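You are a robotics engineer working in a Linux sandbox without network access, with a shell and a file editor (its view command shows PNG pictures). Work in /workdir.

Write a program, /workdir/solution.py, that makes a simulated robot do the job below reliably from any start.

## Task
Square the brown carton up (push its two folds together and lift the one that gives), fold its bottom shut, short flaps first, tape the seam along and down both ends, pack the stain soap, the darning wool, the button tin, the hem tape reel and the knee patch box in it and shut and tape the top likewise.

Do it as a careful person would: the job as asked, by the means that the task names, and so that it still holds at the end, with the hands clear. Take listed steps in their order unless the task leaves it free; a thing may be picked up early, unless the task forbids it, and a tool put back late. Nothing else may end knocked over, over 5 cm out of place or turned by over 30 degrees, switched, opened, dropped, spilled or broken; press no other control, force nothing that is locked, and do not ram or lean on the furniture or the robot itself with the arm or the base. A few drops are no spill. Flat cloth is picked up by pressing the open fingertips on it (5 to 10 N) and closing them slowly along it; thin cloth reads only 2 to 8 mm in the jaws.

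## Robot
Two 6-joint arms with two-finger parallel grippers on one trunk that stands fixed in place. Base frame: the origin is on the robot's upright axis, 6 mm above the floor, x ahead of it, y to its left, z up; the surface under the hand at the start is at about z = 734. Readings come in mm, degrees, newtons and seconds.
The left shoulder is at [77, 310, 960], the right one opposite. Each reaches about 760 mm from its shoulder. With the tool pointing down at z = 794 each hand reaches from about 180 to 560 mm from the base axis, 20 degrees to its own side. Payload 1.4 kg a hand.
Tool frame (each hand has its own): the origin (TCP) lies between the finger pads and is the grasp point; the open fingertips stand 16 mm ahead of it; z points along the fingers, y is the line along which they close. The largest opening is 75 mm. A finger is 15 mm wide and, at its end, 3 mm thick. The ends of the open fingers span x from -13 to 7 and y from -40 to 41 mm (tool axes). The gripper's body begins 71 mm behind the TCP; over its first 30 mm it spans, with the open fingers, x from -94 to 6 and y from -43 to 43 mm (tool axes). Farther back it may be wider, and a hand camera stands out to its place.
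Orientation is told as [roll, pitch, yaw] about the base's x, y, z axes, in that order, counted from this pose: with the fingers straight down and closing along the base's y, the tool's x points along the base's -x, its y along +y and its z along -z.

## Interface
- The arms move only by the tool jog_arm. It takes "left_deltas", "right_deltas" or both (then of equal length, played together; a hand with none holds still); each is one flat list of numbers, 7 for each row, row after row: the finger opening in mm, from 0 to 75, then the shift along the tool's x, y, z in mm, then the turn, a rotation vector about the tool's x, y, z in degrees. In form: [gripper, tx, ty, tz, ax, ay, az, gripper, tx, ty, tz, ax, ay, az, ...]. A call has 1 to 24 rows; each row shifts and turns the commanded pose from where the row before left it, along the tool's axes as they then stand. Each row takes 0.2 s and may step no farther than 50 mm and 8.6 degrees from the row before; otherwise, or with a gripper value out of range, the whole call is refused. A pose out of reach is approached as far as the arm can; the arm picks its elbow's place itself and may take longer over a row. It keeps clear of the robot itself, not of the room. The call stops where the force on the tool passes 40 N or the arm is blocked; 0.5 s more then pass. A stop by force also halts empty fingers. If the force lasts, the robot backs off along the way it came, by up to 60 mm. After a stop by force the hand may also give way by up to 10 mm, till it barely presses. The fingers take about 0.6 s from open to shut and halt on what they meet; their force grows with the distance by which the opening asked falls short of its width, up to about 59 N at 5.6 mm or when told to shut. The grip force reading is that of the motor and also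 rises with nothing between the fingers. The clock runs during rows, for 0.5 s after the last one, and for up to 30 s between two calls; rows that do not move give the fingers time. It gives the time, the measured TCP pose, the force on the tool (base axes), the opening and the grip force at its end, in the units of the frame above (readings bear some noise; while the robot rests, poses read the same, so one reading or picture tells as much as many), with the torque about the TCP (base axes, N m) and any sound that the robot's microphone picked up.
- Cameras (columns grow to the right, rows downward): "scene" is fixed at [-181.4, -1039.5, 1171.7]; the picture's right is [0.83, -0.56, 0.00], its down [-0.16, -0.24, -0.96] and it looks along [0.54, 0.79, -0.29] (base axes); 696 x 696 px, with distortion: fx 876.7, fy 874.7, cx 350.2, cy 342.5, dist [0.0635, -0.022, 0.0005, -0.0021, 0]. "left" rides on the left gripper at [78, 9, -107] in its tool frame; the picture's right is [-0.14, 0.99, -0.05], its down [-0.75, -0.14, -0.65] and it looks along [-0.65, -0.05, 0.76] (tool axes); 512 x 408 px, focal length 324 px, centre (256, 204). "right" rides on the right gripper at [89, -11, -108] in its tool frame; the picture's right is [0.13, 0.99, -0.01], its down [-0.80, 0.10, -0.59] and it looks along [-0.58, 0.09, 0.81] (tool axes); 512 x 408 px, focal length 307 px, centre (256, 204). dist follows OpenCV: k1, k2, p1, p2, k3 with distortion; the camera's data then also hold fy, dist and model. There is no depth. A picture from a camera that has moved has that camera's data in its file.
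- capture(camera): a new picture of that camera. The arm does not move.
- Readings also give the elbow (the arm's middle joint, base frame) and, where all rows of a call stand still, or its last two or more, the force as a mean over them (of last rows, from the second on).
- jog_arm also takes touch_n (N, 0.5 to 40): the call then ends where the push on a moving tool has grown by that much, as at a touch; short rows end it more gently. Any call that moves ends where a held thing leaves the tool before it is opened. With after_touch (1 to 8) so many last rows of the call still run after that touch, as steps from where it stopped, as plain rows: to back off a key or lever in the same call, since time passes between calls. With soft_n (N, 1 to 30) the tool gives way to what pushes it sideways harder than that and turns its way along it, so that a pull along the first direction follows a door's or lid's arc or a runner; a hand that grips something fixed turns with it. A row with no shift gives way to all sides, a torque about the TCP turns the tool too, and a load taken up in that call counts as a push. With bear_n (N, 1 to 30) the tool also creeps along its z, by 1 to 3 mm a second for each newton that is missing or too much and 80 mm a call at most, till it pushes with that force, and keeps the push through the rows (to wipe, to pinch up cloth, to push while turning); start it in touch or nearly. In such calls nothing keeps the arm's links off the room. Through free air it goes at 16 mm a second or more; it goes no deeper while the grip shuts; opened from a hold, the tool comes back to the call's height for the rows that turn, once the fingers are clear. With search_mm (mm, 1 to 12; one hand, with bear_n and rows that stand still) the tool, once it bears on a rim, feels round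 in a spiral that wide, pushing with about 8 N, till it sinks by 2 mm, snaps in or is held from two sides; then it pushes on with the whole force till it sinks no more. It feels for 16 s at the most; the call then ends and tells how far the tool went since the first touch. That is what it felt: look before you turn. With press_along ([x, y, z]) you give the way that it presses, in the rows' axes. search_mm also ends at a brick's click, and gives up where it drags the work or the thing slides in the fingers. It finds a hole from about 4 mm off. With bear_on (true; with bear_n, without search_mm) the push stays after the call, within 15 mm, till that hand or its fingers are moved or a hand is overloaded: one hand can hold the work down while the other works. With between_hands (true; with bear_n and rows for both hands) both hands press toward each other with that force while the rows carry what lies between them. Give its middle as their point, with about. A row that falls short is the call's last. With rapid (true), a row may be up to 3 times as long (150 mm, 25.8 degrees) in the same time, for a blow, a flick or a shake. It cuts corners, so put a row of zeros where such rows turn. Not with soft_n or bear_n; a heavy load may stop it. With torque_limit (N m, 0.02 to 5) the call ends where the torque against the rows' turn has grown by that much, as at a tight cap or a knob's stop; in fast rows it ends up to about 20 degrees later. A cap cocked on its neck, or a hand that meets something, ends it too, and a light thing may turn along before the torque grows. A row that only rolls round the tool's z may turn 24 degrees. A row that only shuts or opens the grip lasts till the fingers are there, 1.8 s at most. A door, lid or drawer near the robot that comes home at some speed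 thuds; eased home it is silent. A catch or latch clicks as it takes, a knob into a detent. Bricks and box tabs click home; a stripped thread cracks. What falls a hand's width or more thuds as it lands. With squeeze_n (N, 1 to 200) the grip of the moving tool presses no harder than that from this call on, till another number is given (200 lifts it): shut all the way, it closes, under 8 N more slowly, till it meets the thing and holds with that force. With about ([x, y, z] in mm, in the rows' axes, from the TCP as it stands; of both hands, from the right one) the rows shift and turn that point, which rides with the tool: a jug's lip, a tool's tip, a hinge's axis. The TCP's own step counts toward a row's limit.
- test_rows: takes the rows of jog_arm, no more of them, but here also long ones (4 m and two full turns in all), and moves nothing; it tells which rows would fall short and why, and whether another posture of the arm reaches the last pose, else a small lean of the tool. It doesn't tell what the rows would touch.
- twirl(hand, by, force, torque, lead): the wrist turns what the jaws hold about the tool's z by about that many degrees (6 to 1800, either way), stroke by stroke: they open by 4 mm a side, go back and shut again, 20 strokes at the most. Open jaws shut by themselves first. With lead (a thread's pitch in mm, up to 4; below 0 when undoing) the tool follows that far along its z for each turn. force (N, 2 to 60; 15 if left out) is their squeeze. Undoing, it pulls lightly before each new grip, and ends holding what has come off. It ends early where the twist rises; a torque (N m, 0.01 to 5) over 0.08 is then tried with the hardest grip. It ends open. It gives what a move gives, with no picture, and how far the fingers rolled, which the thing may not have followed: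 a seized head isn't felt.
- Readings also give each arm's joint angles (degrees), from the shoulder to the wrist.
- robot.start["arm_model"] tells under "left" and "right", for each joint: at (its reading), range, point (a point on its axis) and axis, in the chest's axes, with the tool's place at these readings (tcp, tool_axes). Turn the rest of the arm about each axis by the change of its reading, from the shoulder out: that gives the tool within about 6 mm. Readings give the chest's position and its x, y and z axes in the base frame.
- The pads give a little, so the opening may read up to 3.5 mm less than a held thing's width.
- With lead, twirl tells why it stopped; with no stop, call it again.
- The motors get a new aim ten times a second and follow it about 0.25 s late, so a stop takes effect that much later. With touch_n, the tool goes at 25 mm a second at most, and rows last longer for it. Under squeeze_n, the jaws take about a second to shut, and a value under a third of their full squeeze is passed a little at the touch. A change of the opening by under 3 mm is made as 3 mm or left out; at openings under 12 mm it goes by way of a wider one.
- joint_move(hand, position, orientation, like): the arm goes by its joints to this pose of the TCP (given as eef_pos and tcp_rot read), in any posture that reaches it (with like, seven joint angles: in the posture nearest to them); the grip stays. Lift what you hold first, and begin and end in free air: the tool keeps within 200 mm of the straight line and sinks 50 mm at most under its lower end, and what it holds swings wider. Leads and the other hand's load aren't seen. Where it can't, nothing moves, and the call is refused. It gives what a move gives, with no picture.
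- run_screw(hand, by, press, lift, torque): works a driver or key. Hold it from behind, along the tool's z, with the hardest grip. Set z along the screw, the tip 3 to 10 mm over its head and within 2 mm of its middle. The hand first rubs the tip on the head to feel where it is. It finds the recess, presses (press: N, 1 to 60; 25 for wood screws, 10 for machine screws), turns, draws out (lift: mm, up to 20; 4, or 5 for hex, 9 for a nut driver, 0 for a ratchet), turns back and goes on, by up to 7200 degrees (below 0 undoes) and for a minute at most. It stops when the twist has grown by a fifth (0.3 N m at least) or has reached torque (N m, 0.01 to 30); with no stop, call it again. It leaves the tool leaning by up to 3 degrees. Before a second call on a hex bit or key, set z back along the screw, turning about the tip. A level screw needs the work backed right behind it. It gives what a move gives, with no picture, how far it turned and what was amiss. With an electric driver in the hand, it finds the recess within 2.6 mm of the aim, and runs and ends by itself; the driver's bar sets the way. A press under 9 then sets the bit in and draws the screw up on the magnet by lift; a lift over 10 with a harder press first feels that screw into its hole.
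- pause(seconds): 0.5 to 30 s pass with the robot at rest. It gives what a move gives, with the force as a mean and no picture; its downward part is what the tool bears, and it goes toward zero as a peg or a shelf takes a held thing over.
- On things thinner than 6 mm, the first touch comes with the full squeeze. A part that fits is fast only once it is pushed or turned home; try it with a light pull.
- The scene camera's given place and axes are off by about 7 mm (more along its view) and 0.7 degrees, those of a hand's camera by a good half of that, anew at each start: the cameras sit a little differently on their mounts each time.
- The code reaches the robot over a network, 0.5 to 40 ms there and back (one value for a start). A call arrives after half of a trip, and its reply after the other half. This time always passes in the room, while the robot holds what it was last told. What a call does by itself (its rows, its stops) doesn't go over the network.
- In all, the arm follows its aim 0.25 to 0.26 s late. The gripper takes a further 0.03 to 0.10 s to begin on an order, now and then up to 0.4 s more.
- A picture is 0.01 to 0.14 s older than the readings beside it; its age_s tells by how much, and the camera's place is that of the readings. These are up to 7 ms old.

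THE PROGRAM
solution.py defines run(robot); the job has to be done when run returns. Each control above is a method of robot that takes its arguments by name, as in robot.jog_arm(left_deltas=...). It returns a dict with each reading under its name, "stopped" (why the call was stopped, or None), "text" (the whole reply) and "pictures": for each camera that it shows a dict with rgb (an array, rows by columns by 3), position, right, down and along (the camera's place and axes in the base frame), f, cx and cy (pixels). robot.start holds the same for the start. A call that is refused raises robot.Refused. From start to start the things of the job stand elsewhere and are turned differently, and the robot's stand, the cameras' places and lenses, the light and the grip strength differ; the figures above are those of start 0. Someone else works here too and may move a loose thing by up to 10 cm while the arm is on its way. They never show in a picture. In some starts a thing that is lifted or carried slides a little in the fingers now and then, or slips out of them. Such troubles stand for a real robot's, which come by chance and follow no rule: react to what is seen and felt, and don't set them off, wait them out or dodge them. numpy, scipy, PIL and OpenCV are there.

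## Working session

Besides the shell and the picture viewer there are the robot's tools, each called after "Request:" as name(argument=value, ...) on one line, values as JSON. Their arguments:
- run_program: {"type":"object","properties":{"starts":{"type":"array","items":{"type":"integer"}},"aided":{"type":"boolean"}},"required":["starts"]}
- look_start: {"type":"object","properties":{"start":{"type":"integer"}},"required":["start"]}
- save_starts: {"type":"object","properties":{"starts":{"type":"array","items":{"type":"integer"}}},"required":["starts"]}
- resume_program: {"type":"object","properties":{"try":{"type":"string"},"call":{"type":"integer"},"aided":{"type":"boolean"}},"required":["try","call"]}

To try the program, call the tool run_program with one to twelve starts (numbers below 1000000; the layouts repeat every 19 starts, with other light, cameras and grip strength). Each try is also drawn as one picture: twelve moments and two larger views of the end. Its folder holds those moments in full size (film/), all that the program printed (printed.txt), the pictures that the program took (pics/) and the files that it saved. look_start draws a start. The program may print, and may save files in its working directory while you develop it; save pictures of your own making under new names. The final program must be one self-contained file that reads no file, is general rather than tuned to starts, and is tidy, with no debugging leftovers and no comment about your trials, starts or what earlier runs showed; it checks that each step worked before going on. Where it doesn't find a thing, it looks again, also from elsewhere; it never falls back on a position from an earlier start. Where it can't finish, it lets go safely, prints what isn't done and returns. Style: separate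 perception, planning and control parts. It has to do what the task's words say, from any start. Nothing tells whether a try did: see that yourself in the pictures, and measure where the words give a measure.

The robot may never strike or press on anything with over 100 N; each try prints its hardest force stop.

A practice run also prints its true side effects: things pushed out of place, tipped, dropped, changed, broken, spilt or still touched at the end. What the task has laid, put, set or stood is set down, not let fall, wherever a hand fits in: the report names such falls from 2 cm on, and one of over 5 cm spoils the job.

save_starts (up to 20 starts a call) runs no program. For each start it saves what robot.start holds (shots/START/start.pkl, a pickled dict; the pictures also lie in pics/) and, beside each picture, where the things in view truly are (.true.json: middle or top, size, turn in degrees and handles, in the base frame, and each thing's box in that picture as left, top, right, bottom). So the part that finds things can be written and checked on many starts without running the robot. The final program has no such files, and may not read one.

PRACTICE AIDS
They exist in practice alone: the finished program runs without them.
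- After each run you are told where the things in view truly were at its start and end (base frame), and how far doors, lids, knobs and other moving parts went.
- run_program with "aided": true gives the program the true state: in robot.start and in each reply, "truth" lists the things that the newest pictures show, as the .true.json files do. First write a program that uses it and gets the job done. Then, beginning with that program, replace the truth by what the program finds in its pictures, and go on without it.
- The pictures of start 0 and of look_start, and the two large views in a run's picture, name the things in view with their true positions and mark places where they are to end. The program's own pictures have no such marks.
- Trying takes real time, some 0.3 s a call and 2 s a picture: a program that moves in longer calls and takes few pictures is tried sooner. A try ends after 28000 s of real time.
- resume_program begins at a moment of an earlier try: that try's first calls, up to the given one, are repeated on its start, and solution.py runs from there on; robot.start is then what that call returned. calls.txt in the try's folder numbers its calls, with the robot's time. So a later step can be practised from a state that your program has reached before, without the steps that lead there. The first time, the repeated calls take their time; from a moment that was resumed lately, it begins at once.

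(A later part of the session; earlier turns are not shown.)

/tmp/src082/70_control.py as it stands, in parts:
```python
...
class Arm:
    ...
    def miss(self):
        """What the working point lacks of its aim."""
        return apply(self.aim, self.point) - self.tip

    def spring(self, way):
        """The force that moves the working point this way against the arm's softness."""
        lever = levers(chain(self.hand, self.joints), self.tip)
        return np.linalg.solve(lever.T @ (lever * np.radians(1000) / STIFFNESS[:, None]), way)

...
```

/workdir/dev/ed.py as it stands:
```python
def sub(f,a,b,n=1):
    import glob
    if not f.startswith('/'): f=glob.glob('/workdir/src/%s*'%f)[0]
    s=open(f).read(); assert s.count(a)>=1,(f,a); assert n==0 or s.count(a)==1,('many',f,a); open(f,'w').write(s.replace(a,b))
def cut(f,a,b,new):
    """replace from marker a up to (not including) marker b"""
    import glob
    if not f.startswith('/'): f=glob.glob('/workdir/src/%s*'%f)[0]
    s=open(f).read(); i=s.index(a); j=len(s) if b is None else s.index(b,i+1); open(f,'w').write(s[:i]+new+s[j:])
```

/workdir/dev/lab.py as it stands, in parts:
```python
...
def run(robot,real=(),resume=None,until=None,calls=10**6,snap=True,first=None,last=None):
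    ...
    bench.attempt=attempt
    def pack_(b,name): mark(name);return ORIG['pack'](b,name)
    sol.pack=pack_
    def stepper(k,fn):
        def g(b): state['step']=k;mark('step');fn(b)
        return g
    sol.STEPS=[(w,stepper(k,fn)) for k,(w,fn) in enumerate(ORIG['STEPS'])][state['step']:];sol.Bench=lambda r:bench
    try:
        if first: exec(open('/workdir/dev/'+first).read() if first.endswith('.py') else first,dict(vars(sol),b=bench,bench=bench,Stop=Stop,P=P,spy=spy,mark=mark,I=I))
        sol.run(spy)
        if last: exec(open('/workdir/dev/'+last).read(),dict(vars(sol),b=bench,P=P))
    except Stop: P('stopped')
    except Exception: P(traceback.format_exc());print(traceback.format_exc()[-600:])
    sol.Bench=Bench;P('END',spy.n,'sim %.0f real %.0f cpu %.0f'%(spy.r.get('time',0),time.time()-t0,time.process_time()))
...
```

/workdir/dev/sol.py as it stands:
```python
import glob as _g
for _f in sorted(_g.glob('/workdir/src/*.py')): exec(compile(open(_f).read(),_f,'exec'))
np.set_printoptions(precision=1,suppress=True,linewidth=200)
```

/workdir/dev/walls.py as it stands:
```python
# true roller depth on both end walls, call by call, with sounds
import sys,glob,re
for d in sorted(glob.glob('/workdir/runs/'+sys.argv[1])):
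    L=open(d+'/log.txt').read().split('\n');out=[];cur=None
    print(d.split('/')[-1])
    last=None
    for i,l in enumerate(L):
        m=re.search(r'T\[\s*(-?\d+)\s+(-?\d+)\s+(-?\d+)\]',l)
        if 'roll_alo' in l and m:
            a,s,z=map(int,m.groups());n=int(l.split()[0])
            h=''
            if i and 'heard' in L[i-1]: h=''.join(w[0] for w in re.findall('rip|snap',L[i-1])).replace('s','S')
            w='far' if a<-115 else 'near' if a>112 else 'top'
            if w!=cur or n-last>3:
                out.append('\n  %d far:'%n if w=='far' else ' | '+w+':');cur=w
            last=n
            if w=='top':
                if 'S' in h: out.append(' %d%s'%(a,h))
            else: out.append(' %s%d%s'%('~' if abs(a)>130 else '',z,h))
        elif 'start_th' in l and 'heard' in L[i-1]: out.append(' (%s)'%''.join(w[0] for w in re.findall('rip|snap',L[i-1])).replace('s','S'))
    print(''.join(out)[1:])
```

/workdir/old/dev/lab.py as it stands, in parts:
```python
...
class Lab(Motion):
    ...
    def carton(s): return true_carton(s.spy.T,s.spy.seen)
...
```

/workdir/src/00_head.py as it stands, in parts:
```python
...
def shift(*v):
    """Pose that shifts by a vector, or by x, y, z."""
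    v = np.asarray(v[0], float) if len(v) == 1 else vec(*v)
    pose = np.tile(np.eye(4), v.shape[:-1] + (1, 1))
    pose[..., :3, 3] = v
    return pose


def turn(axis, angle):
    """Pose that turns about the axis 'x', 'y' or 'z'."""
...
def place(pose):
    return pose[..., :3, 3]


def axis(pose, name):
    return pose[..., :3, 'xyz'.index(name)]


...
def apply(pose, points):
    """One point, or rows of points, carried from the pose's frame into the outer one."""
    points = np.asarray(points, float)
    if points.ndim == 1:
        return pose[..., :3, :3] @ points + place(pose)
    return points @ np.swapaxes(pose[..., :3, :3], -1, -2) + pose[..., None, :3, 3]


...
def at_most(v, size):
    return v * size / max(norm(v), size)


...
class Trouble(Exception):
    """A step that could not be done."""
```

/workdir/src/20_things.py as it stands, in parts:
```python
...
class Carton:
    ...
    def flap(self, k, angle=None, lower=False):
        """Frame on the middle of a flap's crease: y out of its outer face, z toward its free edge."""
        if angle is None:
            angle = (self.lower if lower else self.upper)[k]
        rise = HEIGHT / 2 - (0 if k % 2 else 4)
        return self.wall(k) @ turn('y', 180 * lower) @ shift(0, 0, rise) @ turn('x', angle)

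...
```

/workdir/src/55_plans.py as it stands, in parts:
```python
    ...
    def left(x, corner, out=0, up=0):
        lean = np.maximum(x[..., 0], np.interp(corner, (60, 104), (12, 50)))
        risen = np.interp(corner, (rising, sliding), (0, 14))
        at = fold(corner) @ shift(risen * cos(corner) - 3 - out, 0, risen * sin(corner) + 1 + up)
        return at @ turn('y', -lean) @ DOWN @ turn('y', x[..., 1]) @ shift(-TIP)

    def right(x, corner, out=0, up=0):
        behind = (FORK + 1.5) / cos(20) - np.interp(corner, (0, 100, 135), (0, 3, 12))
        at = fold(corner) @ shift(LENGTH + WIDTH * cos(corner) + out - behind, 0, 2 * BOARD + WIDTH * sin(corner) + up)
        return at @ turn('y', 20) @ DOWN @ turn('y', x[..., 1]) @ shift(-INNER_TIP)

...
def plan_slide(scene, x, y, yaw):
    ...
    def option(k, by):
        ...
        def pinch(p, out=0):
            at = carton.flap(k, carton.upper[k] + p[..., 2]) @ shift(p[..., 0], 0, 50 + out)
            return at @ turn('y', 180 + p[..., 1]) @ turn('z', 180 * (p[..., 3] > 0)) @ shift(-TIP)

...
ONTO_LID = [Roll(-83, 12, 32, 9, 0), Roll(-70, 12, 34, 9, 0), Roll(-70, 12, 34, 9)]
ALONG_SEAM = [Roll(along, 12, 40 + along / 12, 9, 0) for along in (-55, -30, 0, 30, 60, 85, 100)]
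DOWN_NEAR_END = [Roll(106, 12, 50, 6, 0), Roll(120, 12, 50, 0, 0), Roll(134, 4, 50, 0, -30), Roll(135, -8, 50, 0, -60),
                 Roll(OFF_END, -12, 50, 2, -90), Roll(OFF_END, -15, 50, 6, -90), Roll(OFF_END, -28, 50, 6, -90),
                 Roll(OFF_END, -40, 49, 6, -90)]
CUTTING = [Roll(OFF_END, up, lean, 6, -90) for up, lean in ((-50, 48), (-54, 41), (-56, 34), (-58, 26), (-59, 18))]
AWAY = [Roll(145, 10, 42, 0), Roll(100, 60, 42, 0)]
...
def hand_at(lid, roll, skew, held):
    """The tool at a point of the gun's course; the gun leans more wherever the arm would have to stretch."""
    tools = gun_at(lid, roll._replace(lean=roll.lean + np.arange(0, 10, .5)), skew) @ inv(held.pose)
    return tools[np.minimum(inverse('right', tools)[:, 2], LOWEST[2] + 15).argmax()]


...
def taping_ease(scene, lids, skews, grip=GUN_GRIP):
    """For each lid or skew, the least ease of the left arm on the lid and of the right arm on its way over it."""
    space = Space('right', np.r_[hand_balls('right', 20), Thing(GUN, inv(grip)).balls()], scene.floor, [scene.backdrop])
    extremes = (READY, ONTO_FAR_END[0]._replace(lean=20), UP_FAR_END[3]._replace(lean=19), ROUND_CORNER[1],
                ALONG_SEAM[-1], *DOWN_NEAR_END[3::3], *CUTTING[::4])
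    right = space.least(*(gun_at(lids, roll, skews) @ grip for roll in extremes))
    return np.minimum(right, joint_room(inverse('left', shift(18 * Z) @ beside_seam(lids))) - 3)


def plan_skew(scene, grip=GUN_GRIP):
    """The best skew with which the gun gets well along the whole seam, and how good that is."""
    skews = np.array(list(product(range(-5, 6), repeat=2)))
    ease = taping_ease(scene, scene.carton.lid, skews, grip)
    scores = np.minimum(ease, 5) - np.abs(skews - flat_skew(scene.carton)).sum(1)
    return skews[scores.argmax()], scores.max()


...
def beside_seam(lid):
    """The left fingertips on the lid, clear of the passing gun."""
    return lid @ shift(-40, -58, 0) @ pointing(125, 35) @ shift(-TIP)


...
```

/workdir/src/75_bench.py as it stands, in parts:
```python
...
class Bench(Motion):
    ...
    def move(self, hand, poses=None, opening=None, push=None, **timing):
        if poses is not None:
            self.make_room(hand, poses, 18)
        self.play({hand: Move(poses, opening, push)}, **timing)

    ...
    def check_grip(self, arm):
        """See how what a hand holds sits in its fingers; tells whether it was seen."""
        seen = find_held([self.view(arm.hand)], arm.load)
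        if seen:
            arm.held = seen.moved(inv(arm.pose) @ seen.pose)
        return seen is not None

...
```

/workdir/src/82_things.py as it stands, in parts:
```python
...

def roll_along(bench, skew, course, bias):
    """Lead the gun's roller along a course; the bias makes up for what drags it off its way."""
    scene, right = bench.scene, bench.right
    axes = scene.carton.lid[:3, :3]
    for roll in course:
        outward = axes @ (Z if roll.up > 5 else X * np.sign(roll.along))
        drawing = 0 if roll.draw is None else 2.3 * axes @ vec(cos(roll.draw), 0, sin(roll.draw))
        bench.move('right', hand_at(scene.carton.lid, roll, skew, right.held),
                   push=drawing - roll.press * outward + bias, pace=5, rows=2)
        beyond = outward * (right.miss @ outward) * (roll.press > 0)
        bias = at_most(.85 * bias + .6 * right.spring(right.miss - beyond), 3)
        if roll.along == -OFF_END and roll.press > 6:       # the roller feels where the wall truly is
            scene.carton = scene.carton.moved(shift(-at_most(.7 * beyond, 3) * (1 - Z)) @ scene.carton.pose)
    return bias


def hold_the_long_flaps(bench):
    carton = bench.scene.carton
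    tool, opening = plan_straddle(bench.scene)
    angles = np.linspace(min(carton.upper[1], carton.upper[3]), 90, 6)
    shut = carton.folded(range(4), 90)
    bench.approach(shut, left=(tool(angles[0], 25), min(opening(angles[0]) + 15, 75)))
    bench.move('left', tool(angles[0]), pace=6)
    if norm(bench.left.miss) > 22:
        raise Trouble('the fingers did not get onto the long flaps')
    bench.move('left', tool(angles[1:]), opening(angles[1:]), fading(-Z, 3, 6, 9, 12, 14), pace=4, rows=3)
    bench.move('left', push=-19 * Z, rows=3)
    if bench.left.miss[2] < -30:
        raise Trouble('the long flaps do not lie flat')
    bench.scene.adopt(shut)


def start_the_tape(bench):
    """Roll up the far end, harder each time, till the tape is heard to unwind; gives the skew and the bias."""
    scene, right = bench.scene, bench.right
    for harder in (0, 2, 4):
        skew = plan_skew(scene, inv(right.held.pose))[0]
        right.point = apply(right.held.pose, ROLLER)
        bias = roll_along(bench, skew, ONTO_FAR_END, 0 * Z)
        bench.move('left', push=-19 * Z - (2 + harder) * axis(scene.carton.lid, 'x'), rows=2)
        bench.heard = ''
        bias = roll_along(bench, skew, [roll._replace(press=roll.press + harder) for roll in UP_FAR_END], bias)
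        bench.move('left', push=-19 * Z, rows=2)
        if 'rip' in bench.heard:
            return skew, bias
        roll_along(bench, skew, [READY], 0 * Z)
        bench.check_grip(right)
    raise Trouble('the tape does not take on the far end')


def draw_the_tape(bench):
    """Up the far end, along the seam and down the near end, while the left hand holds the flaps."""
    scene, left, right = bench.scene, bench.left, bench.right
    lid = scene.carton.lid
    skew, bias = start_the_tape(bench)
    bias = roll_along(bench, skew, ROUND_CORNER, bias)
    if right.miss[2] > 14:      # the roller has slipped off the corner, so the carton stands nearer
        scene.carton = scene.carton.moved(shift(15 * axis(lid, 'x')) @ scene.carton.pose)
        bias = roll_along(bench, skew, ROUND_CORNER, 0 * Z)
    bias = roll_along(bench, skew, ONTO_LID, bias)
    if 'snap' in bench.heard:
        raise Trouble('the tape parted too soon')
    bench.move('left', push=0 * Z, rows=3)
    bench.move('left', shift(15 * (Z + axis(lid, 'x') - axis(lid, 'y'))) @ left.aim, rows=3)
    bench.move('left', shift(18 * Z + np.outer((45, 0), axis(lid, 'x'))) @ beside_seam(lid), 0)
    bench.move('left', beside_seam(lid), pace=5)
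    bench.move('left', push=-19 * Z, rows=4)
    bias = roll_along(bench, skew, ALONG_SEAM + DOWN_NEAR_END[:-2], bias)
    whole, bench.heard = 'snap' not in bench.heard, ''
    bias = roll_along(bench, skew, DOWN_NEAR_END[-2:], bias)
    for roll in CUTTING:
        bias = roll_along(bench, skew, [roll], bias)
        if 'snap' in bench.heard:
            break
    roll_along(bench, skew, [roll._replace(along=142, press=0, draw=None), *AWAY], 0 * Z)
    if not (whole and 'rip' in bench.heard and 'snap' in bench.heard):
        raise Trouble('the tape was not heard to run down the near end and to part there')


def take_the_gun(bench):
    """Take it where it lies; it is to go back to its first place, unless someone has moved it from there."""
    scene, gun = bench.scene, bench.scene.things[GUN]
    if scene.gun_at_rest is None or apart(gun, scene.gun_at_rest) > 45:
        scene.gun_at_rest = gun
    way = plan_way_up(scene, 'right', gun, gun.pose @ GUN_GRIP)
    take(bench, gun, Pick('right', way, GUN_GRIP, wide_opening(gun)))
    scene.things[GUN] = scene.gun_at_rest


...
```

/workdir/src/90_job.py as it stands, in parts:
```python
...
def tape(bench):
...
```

```bash
cd /workdir && cat > /tmp/e.py <<'EOF'
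import sys,re
sys.path.insert(0,'/workdir/dev')
from ed import *
p='/workdir/src/82_things.py';s=open(p).read()
a=s.index('def roll_along');b=s.index('def hold_the_long_flaps')
s=s[:a]+'''class Strip:
    """One strip of tape, as the gun's roller lays it."""

    def __init__(self, bench):
        self.bench, self.arm, self.lid = bench, bench.right, bench.scene.carton.lid
        self.skew = plan_skew(bench.scene, inv(self.arm.held.pose))[0]
        self.bias = np.zeros(3)     # makes up for what drags the roller off its way
        self.arm.point = apply(self.arm.held.pose, ROLLER)

    @property
    def running(self):
        """Whether the tape was heard to unwind since it last parted; it parts and takes anew across older tape."""
        return self.bench.heard.rfind('rip') > self.bench.heard.rfind('snap')

    @property
    def along(self):
        return apply(inv(self.lid), self.arm.tip)[0]

    def roll_along(self, *course):
        arm, axes = self.arm, self.lid[:3, :3]
        for roll in course:
            outward = axes @ (Z if roll.up > 5 else X * np.sign(roll.along))
            drawing = 0 if roll.draw is None else 2.3 * axes @ vec(cos(roll.draw), 0, sin(roll.draw))
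            self.bench.move('right', hand_at(self.lid, roll, self.skew, arm.held),
                            push=drawing - roll.press * outward + self.bias, pace=5, rows=2)
            beyond = outward * (arm.miss @ outward) * (roll.press > 0)
            self.bias = at_most(.85 * self.bias + .6 * arm.spring(arm.miss - beyond), 3)
            if roll.press > 6:      # the roller feels where the carton truly is
                self.lid = shift(-at_most(.7 * beyond, 3)) @ self.lid


'''+s[b:]
a=s.index('def start_the_tape');b=s.index('def take_the_gun')
s=s[:a]+'''def tape_the_far_end(bench):
    """Roll up the far end, harder each time, till the tape takes; gives the strip."""
    for harder in (0, 2, 4):
        strip = Strip(bench)
        strip.roll_along(*ONTO_FAR_END)
        bench.move('left', push=-19 * Z - (2 + harder) * axis(strip.lid, 'x'), rows=2)
        bench.heard = ''
        strip.roll_along(*(roll._replace(press=roll.press + harder) for roll in UP_FAR_END))
        bench.move('left', push=-19 * Z, rows=2)
        if strip.running:
            return strip
        strip.roll_along(READY)
        bench.check_grip(bench.right)
    raise Trouble('the tape does not take on the far end')


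def tape_the_lid(bench, strip):
    """Round the corner and along the seam; the left hand steps aside once the roller holds the flaps."""
    lid, bench.heard = bench.scene.carton.lid, ''
    strip.roll_along(*ROUND_CORNER)
    if bench.right.miss[2] > 14:        # the roller has slipped off the corner, so the carton stands nearer
        strip.lid, strip.bias = strip.lid @ shift(15, 0, 3), 0 * Z
        strip.roll_along(*ROUND_CORNER)
    strip.roll_along(*ONTO_LID)
    if not strip.running:
        raise Trouble('the tape parted too soon')
    bench.move('left', push=0 * Z, rows=3)
    bench.move('left', shift(15 * (Z + axis(lid, 'x') - axis(lid, 'y'))) @ bench.left.aim, rows=3)
    bench.move('left', shift(18 * Z + np.outer((45, 0), axis(lid, 'x'))) @ beside_seam(lid), 0)
    bench.move('left', beside_seam(lid), pace=5)
    bench.move('left', push=-19 * Z, rows=4)
    for roll in ALONG_SEAM:     # pressed beyond the lid's end, the roller would plunge
        strip.roll_along(roll if strip.along < 99 else roll._replace(press=0))


def tape_the_near_end(bench, strip):
    """Round the corner, down the end, and tilt the gun till its blade cuts."""
    strip.roll_along(*ONTO_NEAR_END)
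    so_far = bench.heard
    strip.roll_along(*DOWN_NEAR_END)
    for roll in CUTTING:
        strip.roll_along(roll)
        if not strip.running:
            break
    strip.roll_along(roll._replace(along=142, press=0, draw=None), *AWAY)
    if 'snap' in so_far or 'rip' not in bench.heard[len(so_far):] or strip.running:
        raise Trouble('the tape was not heard to run down the near end and to part there')


'''+s[b:]
s=s.replace('''        draw_the_tape(bench)
''','''        strip = tape_the_far_end(bench)
        tape_the_lid(bench, strip)
        tape_the_near_end(bench, strip)
''')
open(p,'w').write(s)
sub('55','''ALONG_SEAM = [Roll(along, 12, 40 + along / 12, 9, 0) for along in (-55, -30, 0, 30, 60, 85, 100)]
DOWN_NEAR_END = [Roll(106, 12, 50, 6, 0), Roll(120, 12, 50, 0, 0), Roll(134, 4, 50, 0, -30), Roll(135, -8, 50, 0, -60),
                 Roll(OFF_END, -12, 50, 2, -90), Roll(OFF_END, -15, 50, 6, -90), Roll(OFF_END, -28, 50, 6, -90),
                 Roll(OFF_END, -40, 49, 6, -90)]
''','''ALONG_SEAM = [Roll(along, 12, 40 + along / 12, 9, 0) for along in (-55, -30, 0, 30, 55, 74, 85, 92, 98, 104)]
ONTO_NEAR_END = [Roll(105, 12, 50, 0, 0), Roll(120, 12, 50, 0, 0), Roll(132, 4, 50, 0, -30), Roll(134, -6, 50, 0, -60),
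                 Roll(OFF_END, -11, 50, 2), Roll(OFF_END, -14, 50, 6)]
DOWN_NEAR_END = [Roll(OFF_END, -26, 50, 6, -90), Roll(OFF_END, -40, 49, 6, -90)]
''')
sub('55','''ALONG_SEAM[-1], *DOWN_NEAR_END[3::3], *CUTTING[::4])''','''ALONG_SEAM[-2], ONTO_NEAR_END[3], DOWN_NEAR_END[0], *CUTTING[::4])''')
sub('55','''            at = carton.flap(k, carton.upper[k] + p[..., 2]) @ shift(p[..., 0], 0, 50 + out)
            return at @ turn(''','''            bent, free = (carton.flap(k, carton.upper[k] + bend) @ shift(p[..., 0], 0, 50 + out)
                          for bend in (p[..., 2], p[..., 2] * (1 - out / 35)))
            at = shift(place(free) - place(bent)) @ bent
            return at @ turn(''')
EOF
python3 /tmp/e.py; grep -n "start_the_tape\|draw_the_tape\|start_th" -r dev/*.py dev/tl src | head; sed -n 150,200p dev/lab.py; cat dev/y1.py dev/farlook.py
```

```text
dev/walls.py:20:        elif 'start_th' in l and 'heard' in L[i-1]: out.append(' (%s)'%''.join(w[0] for w in re.findall('rip|snap',L[i-1])).replace('s','S'))
dev/y2.py:17:sol.draw_the_tape=draw
dev/tl:3:sed -n '/find_held/,$p' /workdir/runs/$1*/log.txt | grep -E 'roll_alo|heard|!!|start_th' | sed 's/roll_alo:[0-9]* //; s/R\[[^]]*\] //; s/g2[0-9] held\[[^]]*\]//; s/ t0 sq[0-9]* u\[[^]]*\]//' | awk '/heard/{h=$4$5;next}{print $0, h; h=""}' | cut -c1-130
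        print(space.hand[0],I(place(T)),'q',I(q),'room %.0f floor %.0f block %.0f (#%d %s ball %s) all %.0f'%(joint_room(q),(c[:,2]-r).min()-space.floor,D.min(),i,B[i].paint,I(space.carried[j]) if j<len(space.carried) else j-len(space.carried),space.clearance(q)))
def verbose():
    def settle(score,spread,start,what,at_least=-6,**k):
        x,best=best_of(score,spread,np.array(start,float),**k);print(what,x,'%.1f'%best);e=Space.ease
        def ease(s,t,enough=15): why(s,t);return e(s,t,enough)
        Space.ease=ease;score(x[None]);Space.ease=e;return x
    sol.settle=settle
class Dry:
    def __init__(s,k,out):
        s.out=out;s.k=k;s.rng=np.random.default_rng(k);k%=19;s.start=pickle.load(open(f'/workdir/shots/{k}/start.pkl','rb'));T={}
        for c in['scene','left','right']:
            for t in json.load(open(f'/workdir/shots/{k}/pics/000_{c}.true.json'))['things']: T.setdefault(t['name'].replace('brown carton ',''),t)
        fs=[g for g in glob.glob('/workdir/runs/*/d_*_find_scene.pkl') if int(g.split('start')[1].split('/')[0])%19==k];fs=[t for t in(pickle.load(open(g,'rb'))[1] for g in fs[:3]) if t]
        if fs: s.scene=Scene(fs[0].floor,fs[0].carton,fs[0].things)
        else:
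            c=true_carton(T,T);z=round(c.left_fold[2,3]);th={n:true_thing(T,n) for n in SHAPES};p=np.mean([T[n]['centre'] for n in GOODS if n in T],0);g=apply(c.left_fold,(530,0,29));print('missing',[n for n in th if not th[n]],file=out)
            th[GUN]=th[GUN] or Thing(GUN,shift(np.clip(g[0]-40,400,510),*g[1:])@turn('z',-15));th[TRAY]=th[TRAY] or Thing(TRAY,shift(*p[:2],z+3))
            s.scene=Scene(z,c,{n:t or Thing(n,shift(p+(0,120,0))) for n,t in th.items()})
        s.start['truth']=list(T.values());s.a={h:Arm(h,s.start) for h in HANDS};s.c={h:s.a[h].command for h in HANDS};s.r=dict(s.start);s.width=dict(left=3,right=3)
    def reply(s,**k):
        fr=sys._getframe(1)
        while fr and fr.f_code.co_name!='roll_along': fr=fr.f_back
        r=s.r;r.update(text='taken heard snap' if fr and fr.f_locals['roll'] in CUTTING[2:] else 'taken heard rip' if fr else 'taken',stopped=None,pictures={});r['time']+=.5+.2*max(len(k.get(h+'_deltas',[])) for h in HANDS)/7
        for h in HANDS:
            for d in np.reshape(k.get(h+'_deltas',[]),(-1,7)):
                assert 0<=d[0]<=75 and np.isfinite(d).all(),d
                s.c[h]=T=s.c[h]@shift(d[1:4])@spin(d[4:]);a=told_joints(h,T);g=1 if h=='right' else -1
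                if d[0]>r[h+'_opening']+1 and r[h+'_opening']==s.width[h]: s.width[h]=3
                r[h+'_opening']=max(d[0],s.width[h])
                r[h+'_eef_pos']=list(place(T));r[h+'_tcp_rot']=list(Rotation.from_matrix((T@turn('y',180))[:3,:3]).as_euler('xyz',degrees=True));r[h+'_joint angles']=[g*a[0],a[1],0,a[2]+90,a[3],90-g*a[4],g*a[5]]
            C=s.c[h]@s.a[h].told_mount;r['pictures'][h]=dict(s.start['pictures'][h],position=place(C),along=axis(C,'z'),right=axis(C,'x'))
        return r
    jog_arm=pause=capture=joint_move=reply
if __name__=='__main__':
    os.makedirs('/workdir/view/dry',exist_ok=True);row=Arm.row;sol.FRICTION=sol.FRICTION*1e-3;sol.DRAG=sol.DRAG*0
    def free(s,aim,opening,push): s.weight=0;return row(s,aim,opening,0*push)
    Arm.row=free
    for k in sys.argv[1:]:
        t=time.time();fn='/workdir/view/dry/%s.txt'%k;run(Dry(int(k),open(fn,'w')));L=open(fn).read().split('\n');bad=[l[3:] for l in L if l.startswith('!!')]
        print(k,L[-2],'%.0fs'%(time.time()-t),[b[-70:] for b in dict.fromkeys(bad)],flush=True)
b.attempt(tape_the_seam)
exec(open('/workdir/dev/farlook.py').read())
raise Stop
import pickle
c=b.scene.carton
if c.taped:
    k=max(SHORT,key=lambda k:c.wall(k)[0,3]);vs=[]
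    for h,az in (('left',38),('right',-45)):
        try: b.face(h,place(c.wall(k)),az,45,230);vs.append(b.view(h));b.park(h)
        except Trouble as t: P('farlook',t)
    pickle.dump((vs,c,k),open('far.pkl','wb'))
```

```bash
cd /workdir && sed -i "s/start_th/tape_the/" dev/tl dev/walls.py && dev/dryall 19 2>&1 | cut -c1-200
```

```text
plain OK: 0
19 END 555 sim 1068  21s ['ck: the tape was not heard to run down the near end and to part there.', 'k the goods, fold the top shut, tape the top (the tape does not hold).']
20 END 562 sim 1100  22s ['ck: the tape was not heard to run down the near end and to part there.', 'k the goods, fold the top shut, tape the top (the tape does not hold).']
21 END 553 sim 1072  18s ['ck: the tape was not heard to run down the near end and to part there.', 'k the goods, fold the top shut, tape the top (the tape does not hold).']
22 END 562 sim 1120  21s ['ck: the tape was not heard to run down the near end and to part there.', 'k the goods, fold the top shut, tape the top (the tape does not hold).']
23 END 559 sim 1095  39s ['ck: the tape was not heard to run down the near end and to part there.', 'k the goods, fold the top shut, tape the top (the tape does not hold).']
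24 END 546 sim 1033  18s ['ck: the tape was not heard to run down the near end and to part there.', 'k the goods, fold the top shut, tape the top (the tape does not hold).']
25 END 557 sim 1073  19s ['ck: the tape was not heard to run down the near end and to part there.', 'k the goods, fold the top shut, tape the top (the tape does not hold).']
26 END 557 sim 1068  18s ['ck: the tape was not heard to run down the near end and to part there.', 'k the goods, fold the top shut, tape the top (the tape does not hold).']
27 END 555 sim 1062  20s ['ck: the tape was not heard to run down the near end and to part there.', 'k the goods, fold the top shut, tape the top (the tape does not hold).']
28 END 561 sim 1085  19s ['ck: the tape was not heard to run down the near end and to part there.', 'k the goods, fold the top shut, tape the top (the tape does not hold).']
29 END 548 sim 1051  19s ['ck: the tape was not heard to run down the near end and to part there.', 'k the goods, fold the top shut, tape the top (the tape does not hold).']
30 END 552 sim 1057  18s ['ck: the tape was not heard to run down the near end and to part there.', 'k the goods, fold the top shut, tape the top (the tape does not hold).']
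31 END 554 sim 1091  20s ['ck: the tape was not heard to run down the near end and to part there.', 'k the goods, fold the top shut, tape the top (the tape does not hold).']
32 END 554 sim 1066  18s ['ck: the tape was not heard to run down the near end and to part there.', 'k the goods, fold the top shut, tape the top (the tape does not hold).']
33 END 556 sim 1081  18s ['ck: the tape was not heard to run down the near end and to part there.', 'k the goods, fold the top shut, tape the top (the tape does not hold).']
34 END 555 sim 1077  20s ['ck: the tape was not heard to run down the near end and to part there.', 'k the goods, fold the top shut, tape the top (the tape does not hold).']
35 END 559 sim 1085  21s ['ck: the tape was not heard to run down the near end and to part there.', 'k the goods, fold the top shut, tape the top (the tape does not hold).']
36 END 554 sim 1075  20s ['ck: the tape was not heard to run down the near end and to part there.', 'k the goods, fold the top shut, tape the top (the tape does not hold).']
37 END 557 sim 1097  19s ['ck: the tape was not heard to run down the near end and to part there.', 'k the goods, fold the top shut, tape the top (the tape does not hold).']
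```

```bash
cd /workdir && sed -i "s/else 'taken heard rip' if fr else/else 'taken heard rip' if fr and fr.f_locals['roll'].press>3 else/" dev/lab.py && dev/dryall 19 2>&1 | cut -c1-200; dev/use "real='all',last='farlook.py'"
```

```text
plain OK: 19
```

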